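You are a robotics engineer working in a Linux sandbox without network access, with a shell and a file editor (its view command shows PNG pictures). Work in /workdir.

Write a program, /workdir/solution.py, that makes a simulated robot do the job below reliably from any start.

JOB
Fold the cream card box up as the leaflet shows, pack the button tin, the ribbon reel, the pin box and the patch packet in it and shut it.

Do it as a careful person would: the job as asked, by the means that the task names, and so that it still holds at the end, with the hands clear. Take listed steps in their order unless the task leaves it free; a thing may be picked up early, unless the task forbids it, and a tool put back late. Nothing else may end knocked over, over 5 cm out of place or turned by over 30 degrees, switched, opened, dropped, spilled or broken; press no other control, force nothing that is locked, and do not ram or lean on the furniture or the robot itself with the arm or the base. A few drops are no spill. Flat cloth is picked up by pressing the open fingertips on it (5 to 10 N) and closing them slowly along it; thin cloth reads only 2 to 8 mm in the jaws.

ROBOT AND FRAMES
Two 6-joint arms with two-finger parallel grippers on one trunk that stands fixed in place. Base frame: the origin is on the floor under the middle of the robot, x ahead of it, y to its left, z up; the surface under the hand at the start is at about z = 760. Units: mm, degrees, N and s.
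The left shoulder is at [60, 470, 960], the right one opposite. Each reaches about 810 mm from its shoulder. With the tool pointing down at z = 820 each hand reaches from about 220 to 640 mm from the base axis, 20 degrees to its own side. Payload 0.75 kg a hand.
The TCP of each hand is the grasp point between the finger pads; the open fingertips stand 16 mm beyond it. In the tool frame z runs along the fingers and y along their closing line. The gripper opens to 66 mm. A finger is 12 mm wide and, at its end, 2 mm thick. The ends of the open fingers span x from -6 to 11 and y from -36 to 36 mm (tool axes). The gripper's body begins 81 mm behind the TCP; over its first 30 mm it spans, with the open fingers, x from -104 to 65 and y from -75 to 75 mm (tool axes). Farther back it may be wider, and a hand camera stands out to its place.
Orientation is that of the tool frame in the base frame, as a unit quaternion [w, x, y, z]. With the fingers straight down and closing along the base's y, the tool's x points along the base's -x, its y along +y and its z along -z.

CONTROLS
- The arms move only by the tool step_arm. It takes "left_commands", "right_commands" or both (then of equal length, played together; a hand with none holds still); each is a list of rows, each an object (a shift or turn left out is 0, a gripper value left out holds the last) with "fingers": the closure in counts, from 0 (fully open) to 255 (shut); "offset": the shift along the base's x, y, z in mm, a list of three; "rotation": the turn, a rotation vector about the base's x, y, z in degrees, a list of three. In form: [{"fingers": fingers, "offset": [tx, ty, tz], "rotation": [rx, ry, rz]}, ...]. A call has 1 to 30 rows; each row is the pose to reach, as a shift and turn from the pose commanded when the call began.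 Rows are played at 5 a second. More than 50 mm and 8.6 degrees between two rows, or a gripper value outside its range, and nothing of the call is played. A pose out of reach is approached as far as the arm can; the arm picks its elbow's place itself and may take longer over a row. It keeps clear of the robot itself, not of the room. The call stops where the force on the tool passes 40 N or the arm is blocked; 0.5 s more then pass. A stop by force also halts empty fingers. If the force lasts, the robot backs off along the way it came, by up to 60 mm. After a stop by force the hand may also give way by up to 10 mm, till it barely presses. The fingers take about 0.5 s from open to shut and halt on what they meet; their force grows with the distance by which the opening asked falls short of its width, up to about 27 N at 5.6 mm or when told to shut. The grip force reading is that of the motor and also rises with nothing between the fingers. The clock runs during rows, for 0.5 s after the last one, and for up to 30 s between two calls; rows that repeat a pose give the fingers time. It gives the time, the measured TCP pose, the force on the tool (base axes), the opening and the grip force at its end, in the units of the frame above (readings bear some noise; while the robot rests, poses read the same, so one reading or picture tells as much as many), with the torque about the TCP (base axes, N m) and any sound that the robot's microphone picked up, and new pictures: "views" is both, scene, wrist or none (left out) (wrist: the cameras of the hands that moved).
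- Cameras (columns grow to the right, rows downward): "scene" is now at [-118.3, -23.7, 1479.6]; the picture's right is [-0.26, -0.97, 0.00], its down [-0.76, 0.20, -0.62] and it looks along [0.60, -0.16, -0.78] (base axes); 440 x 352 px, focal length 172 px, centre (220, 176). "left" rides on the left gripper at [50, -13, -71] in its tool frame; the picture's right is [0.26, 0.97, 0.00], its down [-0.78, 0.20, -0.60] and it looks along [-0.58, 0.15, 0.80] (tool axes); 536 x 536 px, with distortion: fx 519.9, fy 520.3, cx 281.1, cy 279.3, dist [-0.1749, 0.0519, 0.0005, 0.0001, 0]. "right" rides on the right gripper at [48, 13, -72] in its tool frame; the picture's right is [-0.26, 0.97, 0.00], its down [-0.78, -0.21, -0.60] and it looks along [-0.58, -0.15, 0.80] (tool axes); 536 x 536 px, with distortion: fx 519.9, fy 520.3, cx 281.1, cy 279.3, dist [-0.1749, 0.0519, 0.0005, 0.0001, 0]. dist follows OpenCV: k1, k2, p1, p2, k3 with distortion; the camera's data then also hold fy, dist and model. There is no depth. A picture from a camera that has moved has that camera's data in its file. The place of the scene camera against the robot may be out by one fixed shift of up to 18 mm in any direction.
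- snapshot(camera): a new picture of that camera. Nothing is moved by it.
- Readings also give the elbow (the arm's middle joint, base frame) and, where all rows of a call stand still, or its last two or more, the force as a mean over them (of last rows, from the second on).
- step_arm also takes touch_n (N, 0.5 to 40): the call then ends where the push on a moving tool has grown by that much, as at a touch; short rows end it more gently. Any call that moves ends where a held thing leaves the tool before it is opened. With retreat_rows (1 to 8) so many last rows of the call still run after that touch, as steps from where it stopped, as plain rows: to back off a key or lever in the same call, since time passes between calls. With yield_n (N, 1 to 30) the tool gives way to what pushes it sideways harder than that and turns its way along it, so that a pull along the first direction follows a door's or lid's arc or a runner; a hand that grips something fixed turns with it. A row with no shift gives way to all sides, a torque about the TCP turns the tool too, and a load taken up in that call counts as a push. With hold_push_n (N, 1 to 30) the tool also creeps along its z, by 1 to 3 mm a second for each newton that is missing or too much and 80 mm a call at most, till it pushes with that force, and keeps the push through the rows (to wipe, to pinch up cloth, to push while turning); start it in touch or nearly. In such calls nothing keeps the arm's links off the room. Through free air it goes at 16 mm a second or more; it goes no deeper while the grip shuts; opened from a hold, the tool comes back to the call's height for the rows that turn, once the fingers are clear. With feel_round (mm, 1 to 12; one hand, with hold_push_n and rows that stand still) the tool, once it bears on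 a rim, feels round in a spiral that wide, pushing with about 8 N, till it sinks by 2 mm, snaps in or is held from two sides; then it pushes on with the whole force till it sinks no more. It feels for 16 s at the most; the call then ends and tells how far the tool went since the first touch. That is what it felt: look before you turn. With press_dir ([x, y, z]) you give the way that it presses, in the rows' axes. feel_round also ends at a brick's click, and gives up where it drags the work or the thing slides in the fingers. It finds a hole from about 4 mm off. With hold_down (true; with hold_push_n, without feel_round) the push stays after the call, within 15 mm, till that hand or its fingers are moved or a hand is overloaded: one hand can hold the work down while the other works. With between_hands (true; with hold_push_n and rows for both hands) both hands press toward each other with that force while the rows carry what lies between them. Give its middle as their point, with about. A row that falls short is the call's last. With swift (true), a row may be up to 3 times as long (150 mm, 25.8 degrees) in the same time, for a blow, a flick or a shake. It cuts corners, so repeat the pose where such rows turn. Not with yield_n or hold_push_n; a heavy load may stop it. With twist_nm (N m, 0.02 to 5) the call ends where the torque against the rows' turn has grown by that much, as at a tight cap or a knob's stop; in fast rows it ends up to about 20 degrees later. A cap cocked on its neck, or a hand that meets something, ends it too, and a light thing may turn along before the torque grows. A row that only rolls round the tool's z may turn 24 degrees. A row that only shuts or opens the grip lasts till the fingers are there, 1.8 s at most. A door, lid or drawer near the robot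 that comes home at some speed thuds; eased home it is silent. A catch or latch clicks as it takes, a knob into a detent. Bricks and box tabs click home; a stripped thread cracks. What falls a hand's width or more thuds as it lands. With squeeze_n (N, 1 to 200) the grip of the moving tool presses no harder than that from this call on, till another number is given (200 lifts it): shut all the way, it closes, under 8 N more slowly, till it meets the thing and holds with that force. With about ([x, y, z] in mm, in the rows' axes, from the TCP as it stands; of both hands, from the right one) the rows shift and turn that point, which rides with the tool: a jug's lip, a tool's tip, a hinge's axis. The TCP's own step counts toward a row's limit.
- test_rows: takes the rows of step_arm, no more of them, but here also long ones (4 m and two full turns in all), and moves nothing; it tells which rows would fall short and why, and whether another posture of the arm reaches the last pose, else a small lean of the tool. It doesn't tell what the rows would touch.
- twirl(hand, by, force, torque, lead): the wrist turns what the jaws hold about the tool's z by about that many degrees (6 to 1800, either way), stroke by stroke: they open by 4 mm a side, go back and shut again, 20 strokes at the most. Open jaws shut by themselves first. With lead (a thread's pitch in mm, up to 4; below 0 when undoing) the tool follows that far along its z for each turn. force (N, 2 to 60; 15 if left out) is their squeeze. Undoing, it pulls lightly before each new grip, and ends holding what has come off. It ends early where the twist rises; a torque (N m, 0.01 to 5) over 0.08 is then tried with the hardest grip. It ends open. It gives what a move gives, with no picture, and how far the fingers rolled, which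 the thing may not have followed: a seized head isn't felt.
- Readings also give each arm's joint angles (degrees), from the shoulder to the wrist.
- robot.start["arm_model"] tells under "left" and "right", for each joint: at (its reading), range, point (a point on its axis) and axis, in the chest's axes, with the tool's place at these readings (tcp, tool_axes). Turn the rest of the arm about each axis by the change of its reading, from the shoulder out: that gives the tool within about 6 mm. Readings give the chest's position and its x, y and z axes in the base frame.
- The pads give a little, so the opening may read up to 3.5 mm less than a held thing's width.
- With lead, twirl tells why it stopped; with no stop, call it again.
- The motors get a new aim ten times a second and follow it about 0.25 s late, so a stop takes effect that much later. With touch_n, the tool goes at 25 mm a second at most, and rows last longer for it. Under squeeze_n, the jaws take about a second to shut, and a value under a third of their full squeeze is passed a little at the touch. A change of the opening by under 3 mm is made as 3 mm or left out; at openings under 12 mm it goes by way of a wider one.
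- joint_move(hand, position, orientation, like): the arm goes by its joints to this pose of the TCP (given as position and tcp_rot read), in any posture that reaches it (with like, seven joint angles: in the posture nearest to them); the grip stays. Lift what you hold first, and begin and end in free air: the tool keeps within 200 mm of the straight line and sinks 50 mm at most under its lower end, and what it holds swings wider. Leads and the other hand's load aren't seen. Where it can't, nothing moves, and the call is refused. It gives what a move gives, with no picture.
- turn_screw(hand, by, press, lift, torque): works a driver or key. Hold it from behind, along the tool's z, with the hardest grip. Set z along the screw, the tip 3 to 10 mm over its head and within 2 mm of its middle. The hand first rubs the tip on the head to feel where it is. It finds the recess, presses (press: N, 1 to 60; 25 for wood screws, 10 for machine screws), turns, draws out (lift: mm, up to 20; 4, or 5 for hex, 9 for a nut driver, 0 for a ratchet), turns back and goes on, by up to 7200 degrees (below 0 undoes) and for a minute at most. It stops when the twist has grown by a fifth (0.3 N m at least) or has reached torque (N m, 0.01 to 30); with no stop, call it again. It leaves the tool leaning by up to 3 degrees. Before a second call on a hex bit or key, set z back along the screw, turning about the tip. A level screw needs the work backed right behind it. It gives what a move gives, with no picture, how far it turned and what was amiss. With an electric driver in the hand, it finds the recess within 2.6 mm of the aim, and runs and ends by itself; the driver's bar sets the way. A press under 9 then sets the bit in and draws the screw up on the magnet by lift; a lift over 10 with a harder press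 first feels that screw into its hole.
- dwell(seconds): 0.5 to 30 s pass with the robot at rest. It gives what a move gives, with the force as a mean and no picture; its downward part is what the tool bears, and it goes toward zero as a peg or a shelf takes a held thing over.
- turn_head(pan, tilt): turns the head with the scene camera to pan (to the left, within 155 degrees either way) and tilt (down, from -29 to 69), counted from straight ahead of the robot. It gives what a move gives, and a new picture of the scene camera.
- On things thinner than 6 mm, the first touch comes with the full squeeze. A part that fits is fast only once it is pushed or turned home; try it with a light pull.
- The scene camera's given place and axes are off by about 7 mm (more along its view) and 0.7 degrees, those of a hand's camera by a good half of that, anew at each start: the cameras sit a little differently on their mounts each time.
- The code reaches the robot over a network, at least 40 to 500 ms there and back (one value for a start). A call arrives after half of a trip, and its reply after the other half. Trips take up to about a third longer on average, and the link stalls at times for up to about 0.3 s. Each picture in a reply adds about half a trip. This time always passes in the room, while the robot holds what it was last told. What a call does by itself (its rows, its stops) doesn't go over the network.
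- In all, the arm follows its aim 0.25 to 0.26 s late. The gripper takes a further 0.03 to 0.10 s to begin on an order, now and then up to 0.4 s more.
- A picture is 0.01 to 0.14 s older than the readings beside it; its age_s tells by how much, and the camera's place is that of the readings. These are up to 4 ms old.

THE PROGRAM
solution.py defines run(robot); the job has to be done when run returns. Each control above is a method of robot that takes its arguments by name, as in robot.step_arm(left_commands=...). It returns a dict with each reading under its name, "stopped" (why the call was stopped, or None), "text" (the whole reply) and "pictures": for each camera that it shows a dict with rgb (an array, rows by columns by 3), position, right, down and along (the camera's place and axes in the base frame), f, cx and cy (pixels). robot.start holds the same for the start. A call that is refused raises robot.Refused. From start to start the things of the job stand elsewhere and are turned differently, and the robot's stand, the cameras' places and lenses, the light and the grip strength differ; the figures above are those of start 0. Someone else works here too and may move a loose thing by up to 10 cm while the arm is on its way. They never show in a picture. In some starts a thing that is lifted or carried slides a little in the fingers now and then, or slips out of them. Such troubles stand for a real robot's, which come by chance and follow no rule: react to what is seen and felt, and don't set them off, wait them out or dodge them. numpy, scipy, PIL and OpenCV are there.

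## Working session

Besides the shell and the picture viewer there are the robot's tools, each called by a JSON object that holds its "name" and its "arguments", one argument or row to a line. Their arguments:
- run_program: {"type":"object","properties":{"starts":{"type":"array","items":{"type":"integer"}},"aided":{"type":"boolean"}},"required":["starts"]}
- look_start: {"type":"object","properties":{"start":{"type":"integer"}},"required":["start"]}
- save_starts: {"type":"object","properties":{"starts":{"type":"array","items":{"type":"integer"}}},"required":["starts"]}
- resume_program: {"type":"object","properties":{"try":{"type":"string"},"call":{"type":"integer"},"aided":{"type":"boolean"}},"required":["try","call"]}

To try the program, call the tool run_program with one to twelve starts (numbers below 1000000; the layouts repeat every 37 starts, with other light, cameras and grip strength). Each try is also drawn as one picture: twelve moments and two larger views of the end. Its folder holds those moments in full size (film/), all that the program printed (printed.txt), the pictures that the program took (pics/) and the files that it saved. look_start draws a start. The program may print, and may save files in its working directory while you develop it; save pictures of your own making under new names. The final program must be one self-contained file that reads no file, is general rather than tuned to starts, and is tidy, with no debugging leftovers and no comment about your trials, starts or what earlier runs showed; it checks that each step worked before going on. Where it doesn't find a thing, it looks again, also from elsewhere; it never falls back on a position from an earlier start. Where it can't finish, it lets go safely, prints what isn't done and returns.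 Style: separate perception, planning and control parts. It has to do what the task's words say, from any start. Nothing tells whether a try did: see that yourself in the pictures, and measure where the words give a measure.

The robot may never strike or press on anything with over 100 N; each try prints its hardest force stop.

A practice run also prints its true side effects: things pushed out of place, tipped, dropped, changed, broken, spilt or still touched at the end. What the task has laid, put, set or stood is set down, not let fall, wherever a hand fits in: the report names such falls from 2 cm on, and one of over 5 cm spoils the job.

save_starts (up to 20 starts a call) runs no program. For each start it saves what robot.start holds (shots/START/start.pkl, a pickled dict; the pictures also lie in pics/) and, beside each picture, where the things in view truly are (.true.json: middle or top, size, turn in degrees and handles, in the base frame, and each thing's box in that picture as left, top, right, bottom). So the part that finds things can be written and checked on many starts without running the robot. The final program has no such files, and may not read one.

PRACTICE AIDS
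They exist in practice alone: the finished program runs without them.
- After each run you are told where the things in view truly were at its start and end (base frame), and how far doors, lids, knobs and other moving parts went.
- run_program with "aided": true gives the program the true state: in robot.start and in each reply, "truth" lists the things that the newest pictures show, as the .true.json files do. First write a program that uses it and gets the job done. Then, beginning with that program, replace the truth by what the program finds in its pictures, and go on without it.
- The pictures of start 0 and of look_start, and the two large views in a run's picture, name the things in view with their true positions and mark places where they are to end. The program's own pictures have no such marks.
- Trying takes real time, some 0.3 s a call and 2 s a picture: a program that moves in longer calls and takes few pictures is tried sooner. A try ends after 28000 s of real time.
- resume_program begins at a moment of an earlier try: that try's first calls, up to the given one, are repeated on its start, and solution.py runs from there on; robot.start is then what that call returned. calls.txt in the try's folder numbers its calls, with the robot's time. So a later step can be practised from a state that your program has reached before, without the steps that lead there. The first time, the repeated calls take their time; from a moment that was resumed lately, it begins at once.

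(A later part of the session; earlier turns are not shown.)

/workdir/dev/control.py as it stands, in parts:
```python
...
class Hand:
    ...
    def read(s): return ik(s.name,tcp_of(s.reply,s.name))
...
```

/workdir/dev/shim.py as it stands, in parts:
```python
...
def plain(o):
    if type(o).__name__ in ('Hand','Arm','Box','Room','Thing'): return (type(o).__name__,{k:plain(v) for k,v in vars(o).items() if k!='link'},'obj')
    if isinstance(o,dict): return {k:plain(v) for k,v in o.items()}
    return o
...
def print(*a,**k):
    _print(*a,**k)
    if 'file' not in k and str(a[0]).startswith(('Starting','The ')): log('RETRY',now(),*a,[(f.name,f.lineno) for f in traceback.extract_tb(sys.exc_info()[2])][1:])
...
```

```bash
cd /workdir; grep -E "FAIL|RETRY|END|STOP|SHORT" runs/105_*/log.txt | cut -c1-200 | head -60; wc src/*.py
```

```text
runs/105_start1/log.txt:  STOP row 3 (right hand):  at 40 N  t477 bend:2338 bend:1622
runs/105_start1/log.txt:  STOP row 6 (right hand):  at 40 N  t1257 bend:2338 bend:1622
runs/105_start1/log.txt:END 2245.1 inner=94 top=85 front=90 fe-=90 s-=91 fe+=90 be-=90 s+=89 back=88 w-=96 lid=92 be+=90 flap=87 w+=99
runs/105_start12/log.txt:  STOP row 6 (right hand):  at 40 N  t1296 bend:2338 bend:1622
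runs/105_start12/log.txt:END 2307.5 fe-=90 s-=90 front=90 top=80 inner=99 be-=90 back=88 fe+=90 s+=90 w-=98 lid=92 flap=87 w+=99 be+=89
runs/105_start26/log.txt:  STOP row 3 (right hand):  at 40 N  t573 bend:2338 bend:1622
runs/105_start26/log.txt:END 2559.7 back=88 be-=90 s-=90 lid=92 w-=98 be+=90 s+=90 front=90 fe-=90 flap=88 w+=100 inner=98 top=81 fe+=90
runs/105_start28/log.txt:  STOP row 8 (right hand):  at 40 N  t719 bend:2338 bend:1622
runs/105_start28/log.txt:END 2611.0 fe-=90 s-=89 inner=101 front=90 top=78 be-=89 back=88 fe+=90 w-=99 lid=93 be+=89 s+=89 w+=100 flap=87
runs/105_start29/log.txt:  STOP row 3 (right hand):  at 40 N  t470 bend:2338 bend:1622
runs/105_start29/log.txt:  STOP row 3 (right hand):  at 40 N  t503 bend:2338 bend:1622
runs/105_start29/log.txt:  STOP row 6 (right hand):  at 40 N  t848 bend:2338 bend:1622
runs/105_start29/log.txt:  STOP row 1 (right hand):  at 40 N  t926 bend:2338 bend:1631
runs/105_start29/log.txt:RETRY 2436.9 Starting a step again: the lid does not stay down. [('shut', 2243)]
runs/105_start29/log.txt:END 2541.2 inner=99 s-=90 top=80 front=90 fe-=90 back=88 be-=90 s+=91 fe+=90 w-=98 w+=98 lid=93 flap=87 be+=90
runs/105_start3/log.txt:  STOP row 8 (right hand):  at 40 N  t1372 bend:2338 bend:1622
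runs/105_start3/log.txt:END 2471.4 front=90 top=80 inner=99 fe-=90 fe+=90 s-=90 s+=89 back=88 be-=89 w-=98 lid=92 be+=90 w+=99 flap=88
runs/105_start32/log.txt:  STOP row 3 (right hand):  at 40 N  t484 bend:2338 bend:1622
runs/105_start32/log.txt:  STOP row 2 (right hand):  at 43 N  t550 fold_ears:1965 sweep_ear:1642
runs/105_start32/log.txt:END 2391.2 front=90 fe-=90 s-=90 top=80 inner=99 fe+=90 back=88 s+=90 be-=90 be+=90 w-=99 lid=92 flap=88 w+=98
runs/105_start33/log.txt:  STOP row 4 (right hand):  at 40 N  t527 bend:2338 bend:1622
runs/105_start33/log.txt:  STOP row 2 (right hand):  at 44 N  t623 fold_ears:1965 sweep_ear:1642
runs/105_start33/log.txt:  STOP row 4 (right hand):  at 40 N  t1509 bend:2338 bend:1622
runs/105_start33/log.txt:END 2675.9 s-=90 fe-=90 front=89 top=89 inner=90 be-=89 back=88 s+=91 fe+=90 w-=99 w+=100 lid=93 flap=87 be+=90
runs/105_start34/log.txt:END 2644.5 s-=90 fe-=90 be-=90 front=90 top=85 inner=94 back=88 w-=99 s+=90 lid=92 flap=88 be+=90 w+=100 fe+=90
runs/105_start36/log.txt:  STOP row 2 (right hand):  at 40 N  t103 bend:2338 bend:1632
runs/105_start36/log.txt:  STOP row 3 (right hand):  at 40 N  t193 bend:2338 bend:1622
runs/105_start36/log.txt:  SHORT left h n: row 1 (row 1: the arm would meet the robot's body; short by 4.0 mm and 0.0 degrees)
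runs/105_start36/log.txt:  SHORT left h n: row 1 (row 1: the arm would meet the robot's body; short by 6.0 mm and 1.0 degrees)
runs/105_start36/log.txt:  SHORT left h n: row 1 (row 1: the arm would meet the robot's body; short by 3.0 mm and 0.0 degrees)
runs/105_start36/log.txt:  SHORT left h n: row 1 (row 1: the arm would meet the robot's body; short by 5.0 mm and 1.0 degrees)
runs/105_start36/log.txt:  SHORT left h n: row 1 (row 1: the arm would meet the robot's body; short by 4.0 mm and 0.0 degrees)
runs/105_start36/log.txt:  SHORT left h n: row 1 (row 1: the arm would meet the robot's body; short by 7.0 mm and 1.0 degrees)
runs/105_start36/log.txt:  SHORT left h n: row 1 (row 1: the arm would meet the robot's body; short by 7.0 mm and 1.0 degrees)
runs/105_start36/log.txt:  SHORT left h n: row 1 (row 1: the arm would meet the robot's body; short by 5.0 mm and 1.0 degrees)
runs/105_start36/log.txt:  STOP row 8 (right hand):  at 40 N  t1704 bend:2338 bend:1622
runs/105_start36/log.txt:END 2790.6 front=90 top=82 inner=97 fe+=90 fe-=90 s+=91 s-=90 back=88 be+=90 be-=90 w-=98 lid=93 flap=87 w+=99
runs/105_start6/log.txt:  STOP row 4 (right hand):  at 40 N  t1472 bend:2338 bend:1622
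runs/105_start6/log.txt:END 2710.1 fe-=90 front=90 top=81 inner=99 s-=90 fe+=90 s+=90 be-=90 back=88 w+=100 be+=90 lid=94 flap=85 w-=100
runs/105_start8/log.txt:  STOP row 8 (right hand):  at 40 N  t112 bend:2338 bend:1622
runs/105_start8/log.txt:END 2637.5 fe-=90 s-=90 top=87 inner=92 front=90 be-=90 fe+=90 back=88 s+=90 be+=90 flap=87 lid=92 w-=98 w+=100
   387   1959  14352 src/a_geometry.py
   485   3212  25266 src/b_perception.py
   455   3371  23791 src/c_planning.py
   454   2355  20620 src/d_control.py
   483   2531  24152 src/e_job.py
  2264  13428 108181 total
```

```bash
cd /workdir; awk '/CK pack/{f=1} f' runs/105_start29/log.txt | cut -c1-220 | tail -70
```

```text
CK pack 2245.4 inner=99 s-=90 top=80 front=90 fe-=90 back=25 be-=91 s+=91 fe+=90 w-=99 w+=99 lid=-1 flap=54 be+=91
 t2253 l v115 [387 -215 -4] [-6 5 1] 0.74/550 flap=54(-18 0.8)
 t2271 r v116 [388 -213 -4] [-5 8 1] 0.64/418 flap=54(-17 0.0)
 t2341 l v119(x3) [384 -203 -6] [-9 5 1] 0.56/274 
 t2401 l v120 [384 -204 -5] [-9 5 1] 0.59/252 
 t2437 r v121 [384 -201 -5] [-9 8 1] 0.66/282 back=87(-15 0.6) lid=83(-5 0.7)
  closure 150 back=87 lid=83 flap=92
RETRY 2436.9 Starting a step again: the lid does not stay down. [('shut', 2243)]
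 t2465 r v123(x2) [388 -194 -5] [-5 15 1] 0.51/160 back=87(-11 0.5) lid=83(+7 0.5) w-=98(-66 0.6)
 t2490 r v125(x2) [381 -198 -5] [-12 11 1] 0.63/223 w+=98(-17 0.8) w-=98(-59 0.5)
  closure 169 back=87 lid=83 flap=92
 t2519 r v126 [390 -202 -5] [-3 7 1] 0.66/334 lid=93(+0 0.8) w+=98(-17 0.0) w-=98(-17 0.7)
  closure 181 back=87 lid=93 flap=87
CK shut 2532.7 inner=99 s-=90 top=80 front=90 fe-=90 back=87 be-=90 s+=91 fe+=90 w-=98 w+=98 lid=93 flap=87 be+=90
END 2541.2 inner=99 s-=90 top=80 front=90 fe-=90 back=88 be-=90 s+=91 fe+=90 w-=98 w+=98 lid=93 flap=87 be+=90
```

```bash
cd /workdir; cat src/[a-e]_*.py > /tmp/plain.py; awk 'length>120{print FILENAME":"FNR": "length}' src/*.py | head -40; python3 -m pyflakes /tmp/plain.py 2>&1 | head; python3 - <<'E'
import ast,re
s=open('/tmp/plain.py').read()
t=ast.parse(s)
names=[]
for n in ast.walk(t):
    if isinstance(n,(ast.FunctionDef,ast.ClassDef)): names.append(n.name)
for n in t.body:
    if isinstance(n,ast.Assign):
        for x in ast.walk(n):
            if isinstance(x,ast.Name) and isinstance(x.ctx,ast.Store): names.append(x.id)
for n in sorted(set(names)):
    c=len(re.findall(r'\b'+re.escape(n)+r'\b',s))
    if c<2: print('unused',n)
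E
grep -n -i -E "trial|start [0-9]|run [0-9]|debug|truth|todo|open\(|pickle|earlier" /tmp/plain.py | head
```

```text
src/a_geometry.py:282: 122
src/c_planning.py:70: 121
src/c_planning.py:221: 121
src/c_planning.py:390: 124
src/c_planning.py:409: 129
src/d_control.py:293: 125
src/d_control.py:295: 122
src/e_job.py:125: 121
python3.13: No module named pyflakes
526:        """Contrast of each edge at the places uv (trials, edges, 2)."""
562:        trial = Box(box.pose @ turn_about('z', (0, -40, 0), angle), box.angles)
563:        edges = Edges(view, trial, among=[name for name in NAMES if name not in loose])
568:        uv = view.pixels(apply(to_camera @ trial.pose, edges.placed(box.angles)) + shifts @ to_camera[:3, :3].T)
572:            best = (score.max(), shift(*shifts[score.argmax(), 0]) @ trial.pose)
580:    trials = np.arange(-42.0 if 'ear' in name else -3.0, 110.0, 1.5)
582:        trials = trials[abs(trials - np.clip(box.angles[name], 0, 100)) < 3.2 * box.doubt[name]]
583:    scores = -np.minimum(0.1 * ((trials - box.angles[name]) / box.doubt[name]) ** 2, 1.0)
584:    for k, angle in enumerate(trials):
590:    return float(trials[np.argmax(scores)])
```

```bash
cd /workdir; cat src/e_job.py
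```

```text
# ======================================================================================
# The job
# ======================================================================================

class Job:
    """The steps of the job.  Each looks, plans, acts, and looks again to see that it worked."""

    def __init__(self, robot):
        self.link = Link(robot)
        self.room = Room()
        self.right, self.left = Hand(self.link, 'right', self.room), Hand(self.link, 'left', self.room)
        self.box = self.tray = self.things = None
        self.scene_fix = np.eye(4)  # what the scene camera's given pose is out by
        self.station_x = self.station = None  # where the box is worked on
        self.tried = []  # tool poses in which a hand has set out to take a thing

    def steps(self):
        return [('find the box and the tray', self.find_work),
                ('fold the sides up', self.fold_sides),
                ('fold the ears in', self.fold_ears),
                ('crease the inner wall', self.crease_hem),
                ('crease the front wall', self.crease_front),
                ('tuck the front wall in', self.tuck_front),
                ('crease the flap and the wings', self.crease_lid),
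                ('raise the back wall and the lid', self.raise_lid),
                ('pack the things', self.pack),
                ('shut the box', self.shut)]

    def do(self, step):
        """Runs a step.  If it goes wrong, frees the hands, looks anew and takes it up once more."""
        try:
            step()
        except (Unfinished, self.link.robot.Refused) as reason:
            print('Starting a step again: %s.' % reason)
            self.finish()
            self.room.fence_y = np.inf
            if self.station_x is not None:
                self.survey(self.right)
            step()

    # ---- looking

    def scene(self):
        view = View(self.link.picture('scene'))
        view.pose = self.scene_fix @ view.pose
        return view

    def survey(self, hand, x=0.0, y=0.0, panels=(), or_else=(), judge=Fit.merit, least=0.0, find=find_box):
        """Updates the box from the hand's camera, which looks at the place (x, y) of it and must see the panels.

        or_else lists other states that the box may be in; the one whose fit the judge rates highest is taken.
        Where less than the share least of the edges agree, the hand looks from elsewhere, and asks a little less.
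        A panel that shows faintly counts as seen once its angle comes out the same from several sides.
        """
        tried, unseen, doubtful = [], None, [name for name in panels if self.box.doubt.get(name, 0) > 5]
        aslant = ((0, -15), (0, 25), 15) if hand is self.left else ()  # the box is far for the left arm
        for distance in (310, 380, 330, 420, 350, 400):
            options = viewpoints(hand.arm, self.room, self.box.point(x, y, 10), [distance], *aslant)
            options = [(T, q) for T, q in options if all(abs(q - old).max() > 35 for old in tried)] or options
            if not options:
                continue
            T, q = min(options, key=lambda option: np.linalg.norm(option[1] - hand.q)
                       + view_cost(self.box, option[0] @ hand.arm.mount(), doubtful))
            tried.append(q)
            hand.travel(T, None if hand.gap == 0 and hand.opening() > 15 else OPEN, hold=1)
            view = hand.look()
            fit = max((find(view, box) for box in (self.box, *or_else)), key=judge)
            if fit.sound() and fit.agreement()[0] > least - 0.04 * len(tried):
                unseen = [name for name in doubtful if not (fit.shows(name) or len(tried) > 2 and fit.confirms(name))]
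                self.box = fit.result()
                self.box.doubt.update(dict.fromkeys(unseen, 15.0))
                if not unseen:
                    return
        if unseen is None:
            raise Unfinished('the box is not seen as it should be')

    def calibrate(self, hand, targets, box_known):
        """Learns how the hand truly lies from pictures of the blank."""
        views = []
        for count in (10, 7):
            for T in calibration_tour(hand.arm, self.room, self.box, targets, hand.q, count):
                hand.travel(T, OPEN, hold=2)
                views.append(hand.look())
            self.box, agreeing = calibrate_arm(hand.arm, views, self.box, box_known)
            if agreeing >= 7:
                hand.arm.calibrated = True
                return
        raise Unfinished('the %s hand\'s camera does not make out the blank' % hand.side)

    def park(self, hand):
        side = 1 if hand.side == 'left' else -1
        T = pose(rot('z', -30 * side) @ DOWN, (340, 330 * side if side > 0 else -520, 1040))
        if apart(hand.aim(), T)[0] > 5:
            hand.travel(T, OPEN)

    def alone(self, hand):
        """The hand, once the other one is out of its way."""
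        self.park(self.left if hand is self.right else self.right)
        return hand

    # ---- steps

    def find_work(self):
        view = View(self.link.reply['pictures']['scene'])
        blank, tray = find_blank(view), find_tray(view)
        if blank.agreement()[0] < 0.6 or tray is None:
            self.park(self.left)
            self.link.call('turn_head', pan=-15, tilt=52)
            view = self.scene()
            blank, tray = find_blank(view), find_tray(view)
        if blank.agreement()[0] < 0.5 or tray is None:
            raise Unfinished('they are not in sight')
        self.box = blank.box()
        self.room.leaflet_x = max(self.room.leaflet_x, self.box.pose[0, 3] + 155)
        self.park(self.left)
        self.calibrate(self.right, ((0, 60), (0, -40), (0, -170)), box_known=False)
        self.scene_fix = self.box.pose @ inv(blank.box().pose)
        view.pose = self.scene_fix @ view.pose
        self.tray, places = find_tray(view) or tray
        self.things = {name: Thing(name, (*places[name], place_of(self.tray)[2])) for name in THINGS}

        # The table reaches at least as near as what lies on it, and the box's floor has to stay on the table.
        nearest = min(self.tray_corners()[:, 0].min(), self.box.point(-147, 146, 0)[0], self.box.point(-147, -146, 0)[0])
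        self.station_x = float(np.clip(nearest + 110, 388, 410))

    def tray_corners(self):
        return apply(self.tray, [(x, y, 0) for x in (-95, 95) for y in (-95, 95)])

    def shift_box(self, x, y, yaw, within=8.0, look_at=(0, 0)):
        """Brings the box to a place, by a way that keeps off the leaflet and the tray."""
        for _ in range(4):
            here = place_of(self.box.pose)
            if np.hypot(*(here[:2] - (x, y))) < within and abs(here[2] - yaw) < within / 3:
                return
            corner = (min(x, here[0]), min(y, here[1]), yaw)
            side, path = plan_shift(self.right.arm, self.box, [corner, (x, y, yaw)])
            if drag(self.right, path):
                self.box.pose = on_table(x, y, yaw)
                self.box.expect(side, (self.box.angles[side] + max(84.0, self.box.angles[side])) / 2, 5.0)
            self.survey(self.right, *look_at)
        raise Unfinished('the box does not go where it is drawn')

    def crease(self, name, goal, enough, look_at, strokes=12):
        """Bends a crease toward the goal, stroke by stroke, until it stays at enough, or near it and gives no more."""
        self.survey(self.right, *look_at)
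        start = -np.inf
        for _ in range(strokes):
            angle = self.box.angles[name]
            if angle >= enough or enough - 6 < angle < start + 2:
                return
            if self.station is not None:
                cramped = Crease(self.box, name).at(0, OPEN, 8)[0, 3] < NEAREST_X
                self.shift_box(*self.station, within=7 if cramped else 16, look_at=look_at)
            start = max(0.0, self.box.angles[name])
            reached = bend(self.right, plan_crease(self.right.arm, self.box, name), start, goal)
            self.box.expect(name, max(start, rest_angle(reached)), 15.0)
            for far in beyond(name)[1:]:
                if 'ear' in far and reached > 125:  # the flat wall beside it may have pressed it back
                    self.box.expect(far, -18 if reached > 155 else self.box.angles[far], 12.0)
            self.survey(self.right, *look_at, panels=[name])
        if self.box.angles[name] < enough - 8:
            raise Unfinished('the %s springs back' % name.rstrip('+-'))

    def fold_sides(self):
        """A side that is up is a handle, by which the blank is drawn to where the other one is well reached."""
        first = 1 if Crease(self.box, 'side-').at(0, OPEN, 8)[0, 3] < NEAREST_X else -1
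        self.crease(signed('side', first), 162, 76, (50 * first, 20))
        self.station = (self.station_x, min(-245.0, self.tray_corners()[:, 1].min() - 230), 0.0)
        self.shift_box(*self.station, look_at=(0, 60))
        if not self.left.arm.calibrated:
            self.park(self.right)
            self.calibrate(self.left, ((0, 90), (0, 170)), box_known=True)
            self.park(self.left)
        self.crease(signed('side', -first), 162, 76, (-50 * first, 20))

    def fold_ears(self):
        for sx, sy in ((1, -1), (1, 1), (-1, 1), (-1, -1)):
            name, side = signed('front ear' if sy > 0 else 'back ear', sx), signed('side', sx)
            for _ in range(3):
                if self.box.angles[name] < 62:
                    self.shift_box(*self.station, within=20)
                    sweep_ear(self.right, plan_ear(self.right.arm, self.box, sx, sy))
                    self.box.expect(name, 72, 14.0)
                    self.box.expect(side, min(self.box.angles[side], 74), 6.0)
                    self.survey(self.right, 40 * sx, 50 * sy, panels=[name])
            if self.box.angles[name] < 62:
                raise Unfinished('an ear springs back')

    def crease_hem(self):
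        self.crease('inner', 165, 82, (0, 110))

    def crease_front(self):
        self.room.height = 125.0
        self.crease('front', 84, 32, (0, 80), strokes=6)

    def tuck_front(self):
        self.station = (self.station_x, min(-238.0, self.tray_corners()[:, 1].min() - 105), 0.0)
        for _ in range(3):
            if self.box.angles['front'] > 78:
                return
            if self.box.angles['front'] < 30:
                self.crease_front()
            self.shift_box(*self.station, look_at=(0, 60))
            for sx in (1, -1):
                if self.box.angles[signed('side', sx)] < 80:  # a pinch stands it up again
                    drag(self.right, plan_shift(self.right.arm, self.box, [place_of(self.box.pose)], [sx])[1])
                    self.box.expect(signed('side', sx), 84, 6.0)
                    self.survey(self.right, 0, 60)
            inward, tuck = -self.box.pose[:3, 1], plan_tuck(self.box)
            lift, lay = plan_wall(self.left.arm, self.box, [T for T, _ in tuck[::3]])
            anchor = tip_pose(self.box.facing(np.eye(3)), self.box.point(30, -30, CARD))
            self.right.travel(self.right.over(anchor), OPEN)
            self.right.stand(anchor, 20)
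            raise_wall(self.left, lift, lay, inward)
            self.right.rise()
            swing_down(self.right, tuck)
            clicked = press_top(self.left, plan_press(self.left.arm, self.box, tuck[-1][0], self.left.q),
                                self.right, inward)
            self.park(self.left)
            sprung = self.box.but({'side+': 82, 'side-': 82, 'front ear+': 80, 'front ear-': 80, 'inner': 80}, 6.0)
            sprung.expect('front', 40, 15.0)
            self.box, mistrust = self.box.but(TUCKED), 0.0 if clicked else 0.12
            self.survey(self.right, 0, 40, or_else=[sprung],
                        judge=lambda fit: fit.agreement()[0] - mistrust * (fit.prior.angles['front'] > 78))
        if self.box.angles['front'] <= 78:
            raise Unfinished('its tabs do not stay in their slots')

    def crease_lid(self):
        self.room.height = 88.0
        self.crease('flap', 104, 45, (0, -270))
        self.crease('wing+', 176, 94, (40, -230))
        self.crease('wing-', 176, 94, (-40, -230))

    def pinch_back_ears(self):
        """Takes the back ears out of the back wall's way."""
        for sx in (1, -1):
            name = signed('back ear', sx)
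            for _ in range(3):
                if self.box.angles[name] < 86:
                    pinch_corner(self.right, plan_corner(self.right.arm, self.box, sx))
                    self.box.expect(name, 90, 7.0)
                    self.survey(self.right, 30 * sx, -110, panels=[name])

    def raise_lid(self):
        self.station = (self.station_x, min(-215.0, self.tray_corners()[:, 1].min() - 110), -4.0)
        for _ in range(3):
            self.shift_box(*self.station)
            self.survey(self.alone(self.left), -30, 30)
            if grip_card(self.left, plan_anchor(self.left.arm, self.box, 35)[-1], 90):
                self.left.press(17)
                self.room.fence_y = self.box.pose[1, 3] - 20
                self.survey(self.right, 0, -130)
                self.pinch_back_ears()
                path = plan_raise(self.right.arm, self.box)
                if grip_card(self.right, path[0]):
                    self.right.follow(path[1:-2], 10, hold=8)
                    self.right.follow(path[-2:], 10)
                    self.box.expect('back', 22, 10.0)
                    self.box.expect('lid', 4, 5.5)
                    self.box.expect('flap', self.box.angles['flap'], 5.0)
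                let_go(self.right)
            let_go(self.left, 90)
            self.room.height, self.room.fence_y = 160.0, np.inf
            self.survey(self.alone(self.right), 0, -60, panels=['back'])
            if self.box.closure() > 19:
                return
        raise Unfinished('the lid does not stay up')

    def note_things(self, view):
        """Updates the things that show in a picture, and gives their names."""
        seen = [thing for thing in (find_thing(view, name) for name in THINGS) if thing]
        self.things.update({thing.name: thing for thing in seen})
        return [thing.name for thing in seen]

    def likely_places(self, name):
        """Where to look for a thing: its last place, where the scene camera sees its colour, and round about."""
        last = self.things[name].place[:2]
        yield from (last, last)
        self.park(self.alone(self.right))
        yield from colour_peaks(self.scene(), name, (430, -80), 400)
        yield from [self.box.point(0, y, 0)[:2] for y in (0, 140, -140)] + [self.tray[:2, 3]]
        yield from [last + 110 * heading(angle) for angle in range(0, 360, 60)]

    def locate(self, name):
        tried = []
        for place in self.likely_places(name):
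            hand = self.left if place[1] > 60 else self.right
            options = viewpoints(hand.arm, self.room, np.r_[place, SHELF], (280, 340), pitches=(20, 35))
            options = [(T, q) for T, q in options if all(abs(q - old).max() > 50 for old in tried)] or options
            if options:
                T, q = min(options, key=lambda option: np.linalg.norm(option[1] - hand.q))
                tried = [q]
                self.alone(hand).travel(T, OPEN, hold=1)
                if name in self.note_things(hand.look()):
                    return
        raise Unfinished('the %s is nowhere to be seen' % name)

    def packed(self, name):
        x, y, _ = apply(inv(self.box.pose), self.things[name].outline()).T
        return abs(x).max() < 82 and y.min() > -84 and y.max() < 68

    def obstacles(self, name):
        """Points that the fingers must keep off while they handle a thing."""
        edge = np.linspace(-92, 92, 30)
        rim = [point for t in edge for s in (-92, 92) for point in ((t, s, 12), (s, t, 12))]
        others = [thing.outline() for other, thing in self.things.items() if other != name]
        return np.vstack([self.box.rim(), apply(self.tray, rim)] + others)

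    def plan_move(self, name):
        """The hand, hold and place for a thing: into the box, or else to where the right hand reaches it."""
        thing, obstacles = self.things[name], self.obstacles(name)
        others = [other for other in self.things.values() if other is not thing]
        plan = plan_packing(self.right.arm, self.box, thing, others, obstacles, self.tried)
        if plan:
            return (self.right, *plan)
        for hand in (self.left, self.right):
            plan = plan_relay(hand.arm, self.right.arm, thing, obstacles, self.tried, self.station_x - 70)
            if plan:
                return (hand, *plan)
        raise Unfinished('no hand gets hold of the %s' % name)

    def move_thing(self, name):
        hand, hold, laid = self.plan_move(name)
        planned = self.things[name]
        self.tried.append(hold.on(planned))
        over = above(hold.on(planned), hold.LIFT)
        self.alone(hand).travel(next(T for T in (over @ shift(30, 0, 0), over) if hand.arm.ease(T) > 0), OPEN, hold=2)
        if name not in self.note_things(hand.look()):
            return
        thing = self.things[name]
        thing.place[2] = planned.place[2] + (0 if thing.round else wrap(thing.place[2] - planned.place[2], 180))
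        if thing.size == planned.size and max(apart(thing.pose(), planned.pose())) < 14 and take(hand, hold, thing):
            self.things[name] = laid
            if not put(hand, hold, laid):
                self.things[name] = thing
                put(hand, hold, thing)
                hand.follow([], gap=hold.narrow, hold=3)
        hand.follow([hand.toward(hand.over(hand.aim()))], 18)

    def pack(self):
        for _ in range(16):
            loose = [name for name in THINGS if not self.packed(name)]
            if not loose:
                self.survey(self.alone(self.right))
                for name in set(THINGS) - set(self.note_things(self.right.look())):
                    self.locate(name)
                if all(self.packed(name) for name in THINGS):
                    return
                continue
            name = min(loose, key=lambda other: np.hypot(*(self.things[other].place[:2] - SHOULDER['right'][:2])))
            self.locate(name)
            if not self.packed(name):
                self.move_thing(name)
                if self.packed(name):
                    self.locate(name)
                    self.survey(self.alone(self.right))
        raise Unfinished('they do not all stay in the box')

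    def swing_lid(self):
        """The left hand holds the box down while the right one brings the lid over, till the wings go in."""
        left, right = self.left, self.right
        self.shift_box(*self.station, within=10)
        self.survey(self.alone(left), -30, 30)
        anchor = plan_anchor(left.arm, self.box, 53)[-1]
        left.travel(above(anchor, 45), 0.0)
        left.servo([above(anchor, 7)], 6, tries=2)
        left.follow([anchor], 2)
        left.press(15)
        self.room.fence_y = self.box.pose[1, 3] - 20
        self.survey(right, 0, -130)
        self.room.fence_y = np.inf
        (start, gap), back = behind(self.box, self.box.closure(), 12), -42 * self.box.pose[:3, 1]
        right.travel(shift(*back + (0, 0, 150)) @ start, gap)
        right.follow([shift(*back + (0, 0, 20)) @ start, start], 10)
        right.follow([behind(self.box, angle) for angle in np.linspace(self.box.closure() + 5, 130, 13)], 8)
        left.follow([above(anchor, 10)], 2)
        let_go(left, 90)
        right.servo([behind(self.box, angle) for angle in (137, 144, 151, 158)], 6, tries=1)
        right.follow([brace(self.box, 158, wide=True)], 5, squeeze_n=27)

    def lid_follows(self, held, may_stay=True):
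        """The right hand gives the lid room to rise.  It stays down only if the flap has gone in."""
        self.right.servo([brace(held, 158)], 2, within=0.8, limit=15)
        risen = [self.box.but({'back': 89.5}).but({'lid': lid}, 3.0).but({'flap': flap}, 5.0)
                 for lid in (67, 58) for flap in ((50, 64) if may_stay else (50,))]
        down = [self.box.but({'back': 87.5}).but({'lid': lid}, 3.0).but({'flap': 90}, 5.0)
                for lid in ((85, 91) if may_stay else ())]
        self.box = risen[0]
        self.survey(self.left, -20, 50, or_else=risen[1:] + down, least=0.62, find=find_held_box)
        return self.box.angles['lid'] < 77

    def lead_flap(self, held, depth):
        """The left hand bends the flap, and the right one lowers the lid.

        The flap's spring is what keeps the box shut, so it is bent no farther than it takes to pass the front wall.
        """
        left, right, inward = self.left, self.right, -held.pose[:3, 1]
        path = plan_flap(left.arm, self.box, depth)
        left.travel(drawn_back(path[0], 60), 0.0)
        left.servo(path[:1], 8, within=1.5, tries=2)
        left.servo(path[1:-1], 3, within=1.5, limit=14, tries=2, push=4 * inward)
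        right.servo([], limit=15)
        left.servo(path[-1:], 2, within=1.0, limit=16, push=4 * inward)
        for closure in (162, 166, 171):
            if right.force()[2] < 23:
                right.servo([brace(held, closure)], 2, within=1.0, limit=17, tries=4)
                left.servo([], within=1.0, limit=14, tries=1 if closure < 170 else 0, push=4 * inward)
        left.ease_off()
        left.relax()
        left.follow([shift(*-25 * inward + (0, 0, 12)) @ left.aim()], 4)
        let_go(left)
        right.relax()

    def leave_lid(self, held):
        """The right hand draws off to the rear, out of the way of a lid that might spring up."""
        inward = -held.pose[:3, 1]
        clear, gap = brace(held, 160, wide=True)
        self.right.follow([(clear, gap)], 3)
        self.room.height = 225.0
        self.right.follow([shift(*30 * inward + (0, 0, 35)) @ clear, shift(*110 * inward + (0, 0, 90)) @ clear], 10)
        self.right.rise()

    def survey_lid(self, panels=()):
        """Sees whether the lid has stayed down or sprung up."""
        sprung = self.box.but({'back': 55.0, 'lid': 55.0, 'flap': 60.0}, 12.0)
        self.box = self.box.but({'back': 88.0, 'flap': 90.0})
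        self.box.expect('lid', 89, 5.5)
        self.survey(self.alone(self.right), 0, 30, panels, or_else=[sprung])

    def press_lid(self):
        T, gap = across(self.box, 0, (40, 54), (88, 54))
        self.room.height = 110.0
        self.right.travel(self.right.over(T), gap)
        self.right.servo([above(T, 8)], 8, tries=1)
        self.right.servo([T], 2, limit=10, tries=2)
        self.right.relax()
        self.right.rise()

    def tuck_flap(self):
        self.swing_lid()
        held = Box(self.box.pose)  # as the right hand has seen it
        self.box.pose = held.pose @ shift(0, 4, 0)  # which draws it forward a little
        self.lid_follows(held, may_stay=False)
        for depth in (6, 9, 3, 6, 12):
            self.lead_flap(held, depth)
            if not self.lid_follows(held):
                break
        self.leave_lid(held)

    def shut(self):
        if self.box.closure() < 155:
            self.tuck_flap()
        self.survey_lid()
        for _ in range(3):
            if self.box.closure() > 155:
                self.press_lid()
                self.survey_lid(['lid'])
                if self.box.closure() > 174:
                    return
        raise Unfinished('the lid does not stay down')

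    def finish(self):
        """Lets go of whatever a hand holds or presses on, and takes both hands clear."""
        for move, hand in itertools.product((release, self.park), (self.right, self.left)):
            try:
                move(hand)
            except (Unfinished, self.link.robot.Refused) as reason:
                print('The %s hand stays where it is: %s.' % (hand.side, reason))


def run(robot):
    job = Job(robot)
    steps = job.steps()
    try:
        while steps:
            job.do(steps[0][1])
            steps.pop(0)
    except (Unfinished, robot.Refused) as reason:
        print('Not done: %s (%s).' % ('; '.join(text for text, _ in steps), reason))
    finally:
        job.finish()
```

```bash
cd /workdir; for p in a_geometry.py:282 c_planning.py:70 c_planning.py:221 c_planning.py:390 c_planning.py:409 d_control.py:293 d_control.py:295; do f=${p%%:*}; n=${p##*:}; echo "--- $p"; sed -n "$((n-1)),$((n+1))p" src/$f; done; head -30 src/a_geometry.py; cat dev/shim.py | head -120
```

```text
--- a_geometry.py:282
NAMES = list(PANELS)
TUCKED = {'side+': 89.0, 'side-': 89.0, 'front ear+': 89.6, 'front ear-': 89.6, 'front': 89.5, 'top': 84.0, 'inner': 95.0}
HINGES = NAMES[1:]
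--- c_planning.py:70
        x, y, z = apply(inv(camera), rim).T
        return camera[2, 2] < -0.62 and np.sum((abs(y) < 0.5 * z) & (abs(x) < np.where(y < -0.2 * z, 0.5, 0.3) * z)) > 85

--- c_planning.py:221
               for y in (0, -20, 20) for turn in (90, -90)]
    best = easiest(arm, options, path, lambda option: 0.05 * abs(option[1]) + 0.02 * abs(arm.joints(path(option)[0])[5]))
    return signed('side', best[0]), path(best)
--- c_planning.py:390
    """A hold on a thing and its place in the box, corners first; None if the arm can't do it."""
    spots = [(box.point(x, y, 0)[:2], 9 * (x == 0) + 9 * (y == -6) + 0.02 * y) for x in (-35, 0, 35) for y in (-40, -6, 28)]
    spots = [(spot, cost) for spot, cost in spots if all(np.hypot(*(spot - other.place[:2])) > 45 for other in others)]
--- c_planning.py:409
    free = np.linalg.norm(spots[:, None] - obstacles[:, :2], axis=2).min(1)
    cost = np.max([np.linalg.norm(spots - shoulder[:2], axis=1) for shoulder in SHOULDER.values()], 0) - 3 * np.minimum(free, 52)
    takes = holds(giver, thing, obstacles, tried)[:8]
--- d_control.py:293
        riding = start < 32 and part[0][0] - part[0][1] < 38
        path = [(crease.at(t, g - 1, depth), g - (np.interp(a - t, (14, 26), (11, 5)) if riding else 1)) for a, t, g in part]
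        angle, tilt, gap = part[-1]
--- d_control.py:295
        angle, tilt, gap = part[-1]
        ran = hand.follow(path, 8 if not riding else 3 if start < 5 and angle < 25 else 6, path[0][1] if riding else None,
                          push=hand.trimmed(force if angle < 140 else force + 4),
"""Folds the cream card box up, packs the four things from the tray in it and shuts it.

The file has five parts: geometry and models, perception, planning, control, and the job itself.
Poses are 4 x 4 matrices in the base frame; lengths are in mm, angles in degrees, forces in N.
"""
import itertools
import re

import cv2
import numpy as np
from scipy.optimize import least_squares
from scipy.spatial.transform import Rotation

TABLE = 760.0


class Unfinished(Exception):
    """A step of the job could not be brought about."""


# ======================================================================================
# Geometry
# ======================================================================================

def unit(v):
    v = np.asarray(v, float)
    return v / np.linalg.norm(v)


def heading(angle):


# ---------------------------------------------------------------- dev shim
import pickle, os, traceback, copy
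np.set_printoptions(precision=1,suppress=True,linewidth=200)
LOG=open('log.txt','w'); NS=[0]; ANG={}; JOB=[None]; TRUE={}; OPT={}
def log(*a): print(*a,file=LOG,flush=True)
SHORT={'left side':'side+','right side':'side-','left front ear':'front ear+','right front ear':'front ear-','left back ear':'back ear+','right back ear':'back ear-','front wall':'front','wall top':'top','inner wall':'inner','back wall':'back','lid':'lid','left lid wing':'wing+','right lid wing':'wing-','lid flap':'flap'}
ABBR=lambda k:k.replace('front ear','fe').replace('back ear','be').replace('side','s').replace('wing','w')
def absorb(r):
    for t in r.get('truth',[]):
        n=SHORT.get(t['name'].replace('cream card box ',''))
        if n: ANG[n]=t['now']
        if t['name']=='cream card box': TRUE['box']=on_table(*t['centre'][:2],t['yaw']-180); TRUE['tilt']=t['tilt']; TRUE['z']=t['centre'][2]
        if t['name'] in THINGS: TRUE[t['name']]=t
def vec(v,f='%.1f'): return '['+' '.join(f%x for x in v)+']'
def angs(keys=None): return ' '.join('%s=%.0f'%(ABBR(k),v) for k,v in ANG.items() if abs(v)>.5 and (keys is None or k in keys))
_call=Link.call
def call(self,control,**a):
    r=_call(self,control,**a); absorb(r)
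    if r.get('stopped') and 'held thing' not in r['stopped']: log('  STOP',r['stopped'][11:30],re.sub('.*limit','',r['stopped'])[:9 if 'limit' in r['stopped'] else 120],'t%.0f'%r['time_s'],' '.join('%s:%d'%(f.name,f.lineno) for f in traceback.extract_stack()[-6:-1] if f.name not in ('send','follow','call')))
    if r.get('time_s',0)>OPT.get('until',1e9): OPT.pop('until'); raise Unfinished('time')
    for l in re.findall('heard.*',r['text']): log('  SOUND',l[:60])
    for l in re.findall('.*out of reach.*',r['text'])[:1]: log('  SHORT',l[:6],l[55:170])
    try: trace(self,control,a,r)
    except Exception as e: TR.write('trace error %r\n'%e)
    return r
TR=open('trace.txt','w'); NC=[0]; WAS={}
def trace(link,control,a,r):
    NC[0]+=1; j=JOB[0]
    if control!='step_arm' or j is None or j.box is None: return
    who='/'.join(f.name for f in traceback.extract_stack()[-9:-2] if f.name not in ('send','follow','call','run','<module>','main'))
    B=j.box.pose; out='%d t%.0f %s'%(NC[0],r['time_s'],who[-34:])
    for hand in link.hands:
        if hand.side+'_commands' in a:
            C=inv(B)@hand.now(); g=hand.opening()
            out+=' %s%s%s e%s F%s g%.0f/%.0f'%(hand.side[0],vec(apply(C,TIP-[0,g/2,0]),'%.0f'),vec(apply(C,TIP+[0,g/2,0]),'%.0f'),vec(B[:3,:3].T@hand.error(),'%.0f'),vec(B[:3,:3].T@hand.force(),'%.0f'),g,hand.reading('grasp_force'))
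    ch=[k for k in ANG if abs(ANG[k]-WAS.get(k,0))>.9]; WAS.update({k:ANG[k] for k in ch})
    if 'box' in TRUE: out+=' B'+vec(place_of(inv(B)@TRUE['box']),'%.0f')+('z%.0f'%(TRUE['z']-761.5) if TRUE['z']>763.5 else '')
    TR.write(out+' '+' '.join('%s=%.0f'%(ABBR(k),ANG[k]) for k in ch)+'\n'); TR.flush()
Link.call=call
def now(): return JOB[0].link.reply['time_s']
_look=Hand.look; LAST={}
def look(self):
    v=_look(self); NS[0]+=1; j=JOB[0]; LAST['view']=v
    cv2.imwrite('v%03d.png'%NS[0],v.rgb[:,:,::-1]); w=copy.copy(v); w.rgb=w.shade=None; w.free=np.packbits(v.free)
    pickle.dump(dict(view=vars(w),side=self.side,prior=(j.box.pose,dict(j.box.angles),dict(j.box.doubt)),true=(TRUE.get('box'),dict(ANG)),things={k:TRUE.get(k) for k in THINGS},gap=self.opening(),offsets=self.arm.offsets),open('v%03d.pkl'%NS[0],'wb'))
    return v
Hand.look=look
_result=Fit.result
def result(self): LAST['fit']=self; return _result(self)
Fit.result=result
_survey=Job.survey
def survey(self,hand,*a,**k):
    n=NS[0]
    try: _survey(self,hand,*a,**k)
    finally:
        b=self.box; f=LAST.get('fit'); e=place_of(b.pose)-place_of(TRUE['box']) if 'box' in TRUE else place_of(b.pose)
        log(' t%.0f %s v%d%s'%(now(),hand.side[0],NS[0],'(x%d)'%(NS[0]-n) if NS[0]-n>1 else ''),vec(place_of(b.pose),'%.0f'),vec(e,'%.0f'),f and '%.2f/%.0f'%f.agreement(),' '.join('%s=%.0f(%+.0f %.1f)'%(ABBR(k),ANG.get(k,0),b.angles[k]-ANG.get(k,0),f.agreement(k)[0] if f else 0) for k in HINGES if (abs(b.angles[k]-ANG.get(k,0))>4.5 and b.doubt.get(k,1)>0) or k in k_panels(a,k0)) if (k0:=k) is not None else '')
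_survey_lid=Job.survey_lid
def survey_lid(self,*a): _survey_lid(self,*a); log('  closure %.0f'%self.box.closure(),angs(['back','lid','flap']))
Job.survey_lid=survey_lid
def k_panels(a,k): return k.get('panels',a[2] if len(a)>2 else ())
Job.survey=survey
_cal=Job.calibrate
def calibrate(self,hand,*a,**k):
    _cal(self,hand,*a,**k); log(' t%.0f cal'%now(),hand.side,vec(hand.arm.offsets[:12]),vec(place_of(self.box.pose)-place_of(TRUE.get('box',np.eye(4)))))
Job.calibrate=calibrate
_bend=bend
_catch=catch_edge; CATCH=[]
def catch_edge(hand,c,start,depth,tilt):
    r=_catch(hand,c,start,depth,tilt); CATCH.extend(([tilt] if start<12 else [])+[depth+r]); return r
def bend(hand,c,start,goal,*a):
    del CATCH[:]; r=_bend(hand,c,start,goal,*a); log('  bend %.0f->%.0f d%.0f lean %d'%(start,r,c.depth(start),c.lean),vec(CATCH) if CATCH else ''); return r
_lower=lower
def lower(hand,T):
    r=_lower(hand,T)
    if not r: log('  lower blocked at',vec(hand.now()[:3,3]-T[:3,3]),'F',vec(hand.force()))
    return r
_note_things=Job.note_things
def note_things(self,view):
    r=_note_things(self,view)
    log(' t%.0f things v%d'%(now(),NS[0]),' '.join('%s%s%s'%(n.split()[-1],vec(self.things[n].place,'%.0f'),vec(self.things[n].place[:2]-TRUE[n]['centre'][:2],'%.0f') if n in TRUE else '') for n in r)); return r
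Job.note_things=note_things
_take,_put=take,put
def take(hand,hold,thing):
    r=_take(hand,hold,thing); log('  take',thing.name,hand.side[0],hold.yaw,'c%.0f'%hold.cost,r,'g%.1f/%.0f'%(hand.opening(),hand.reading('grasp_force'))); return r
def put(hand,hold,thing):
    r=_put(hand,hold,thing); log('  put',vec(thing.place,'%.0f'),r,'g%.1f'%hand.opening()); return r
def note(hand,tag,keys=None,cams=()):
    for c in cams:
        im=hand.link.picture(c)['rgb']; NS[0]+=1; cv2.imwrite('d%03d_%s_%s.jpg'%(NS[0],tag,c),(255*(im[:,:,::-1]/255.)**.6).astype(np.uint8))
    B=JOB[0].box.pose; C=inv(B)@hand.now(); g=hand.opening()
    log('  ',tag,hand.side[0],vec(apply(C,TIP-[0,g/2,0]),'%.0f'),vec(apply(C,TIP+[0,g/2,0]),'%.0f'),'F',vec(hand.force(),'%.0f'),'g%.1f/%.0f'%(g,hand.reading('grasp_force')),vec(place_of(inv(B)@TRUE['box']),'%.0f') if 'box' in TRUE else '',angs(keys or OPT.get('keys')))
_follow=Hand.follow
def follow(self,path,*a,**k):
    r=_follow(self,path,*a,**k)
    if OPT.get('trace') and (self.push.any() or OPT['trace']>1): note(self,'p%.0f'%self.push[2])
    return r
Hand.follow=follow
_servo=Hand.servo
def servo(self,*a,**k):
    t=OPT.pop('trace',0); r=_servo(self,*a,**k); OPT['trace']=t
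    if t: note(self,'s%.0f'%np.linalg.norm(self.error()),cams=OPT.get('cams',()))
    return r
Hand.servo=servo
def plain(o):
    if type(o).__name__ in ('Hand','Arm','Box','Room','Thing'): return (type(o).__name__,{k:plain(v) for k,v in vars(o).items() if k!='link'},'obj')
    if isinstance(o,dict): return {k:plain(v) for k,v in o.items()}
    return o
def unplain(o,link):
    if isinstance(o,tuple) and len(o)==3 and isinstance(o[2],str) and o[2]=='obj':
        x=object.__new__(globals()[o[0]])
        if o[0]=='Hand': x.__init__(link,o[1]['side'],None)
        if o[0]=='Room': x.__init__()
        vars(x).update({k:unplain(v,link) for k,v in o[1].items()}); return x
    if isinstance(o,dict): return {k:unplain(v,link) for k,v in o.items()}
    return o
def checkpoint(tag):
    j=JOB[0]; t=j.link.call('dwell',seconds=.5)['time_s']
```

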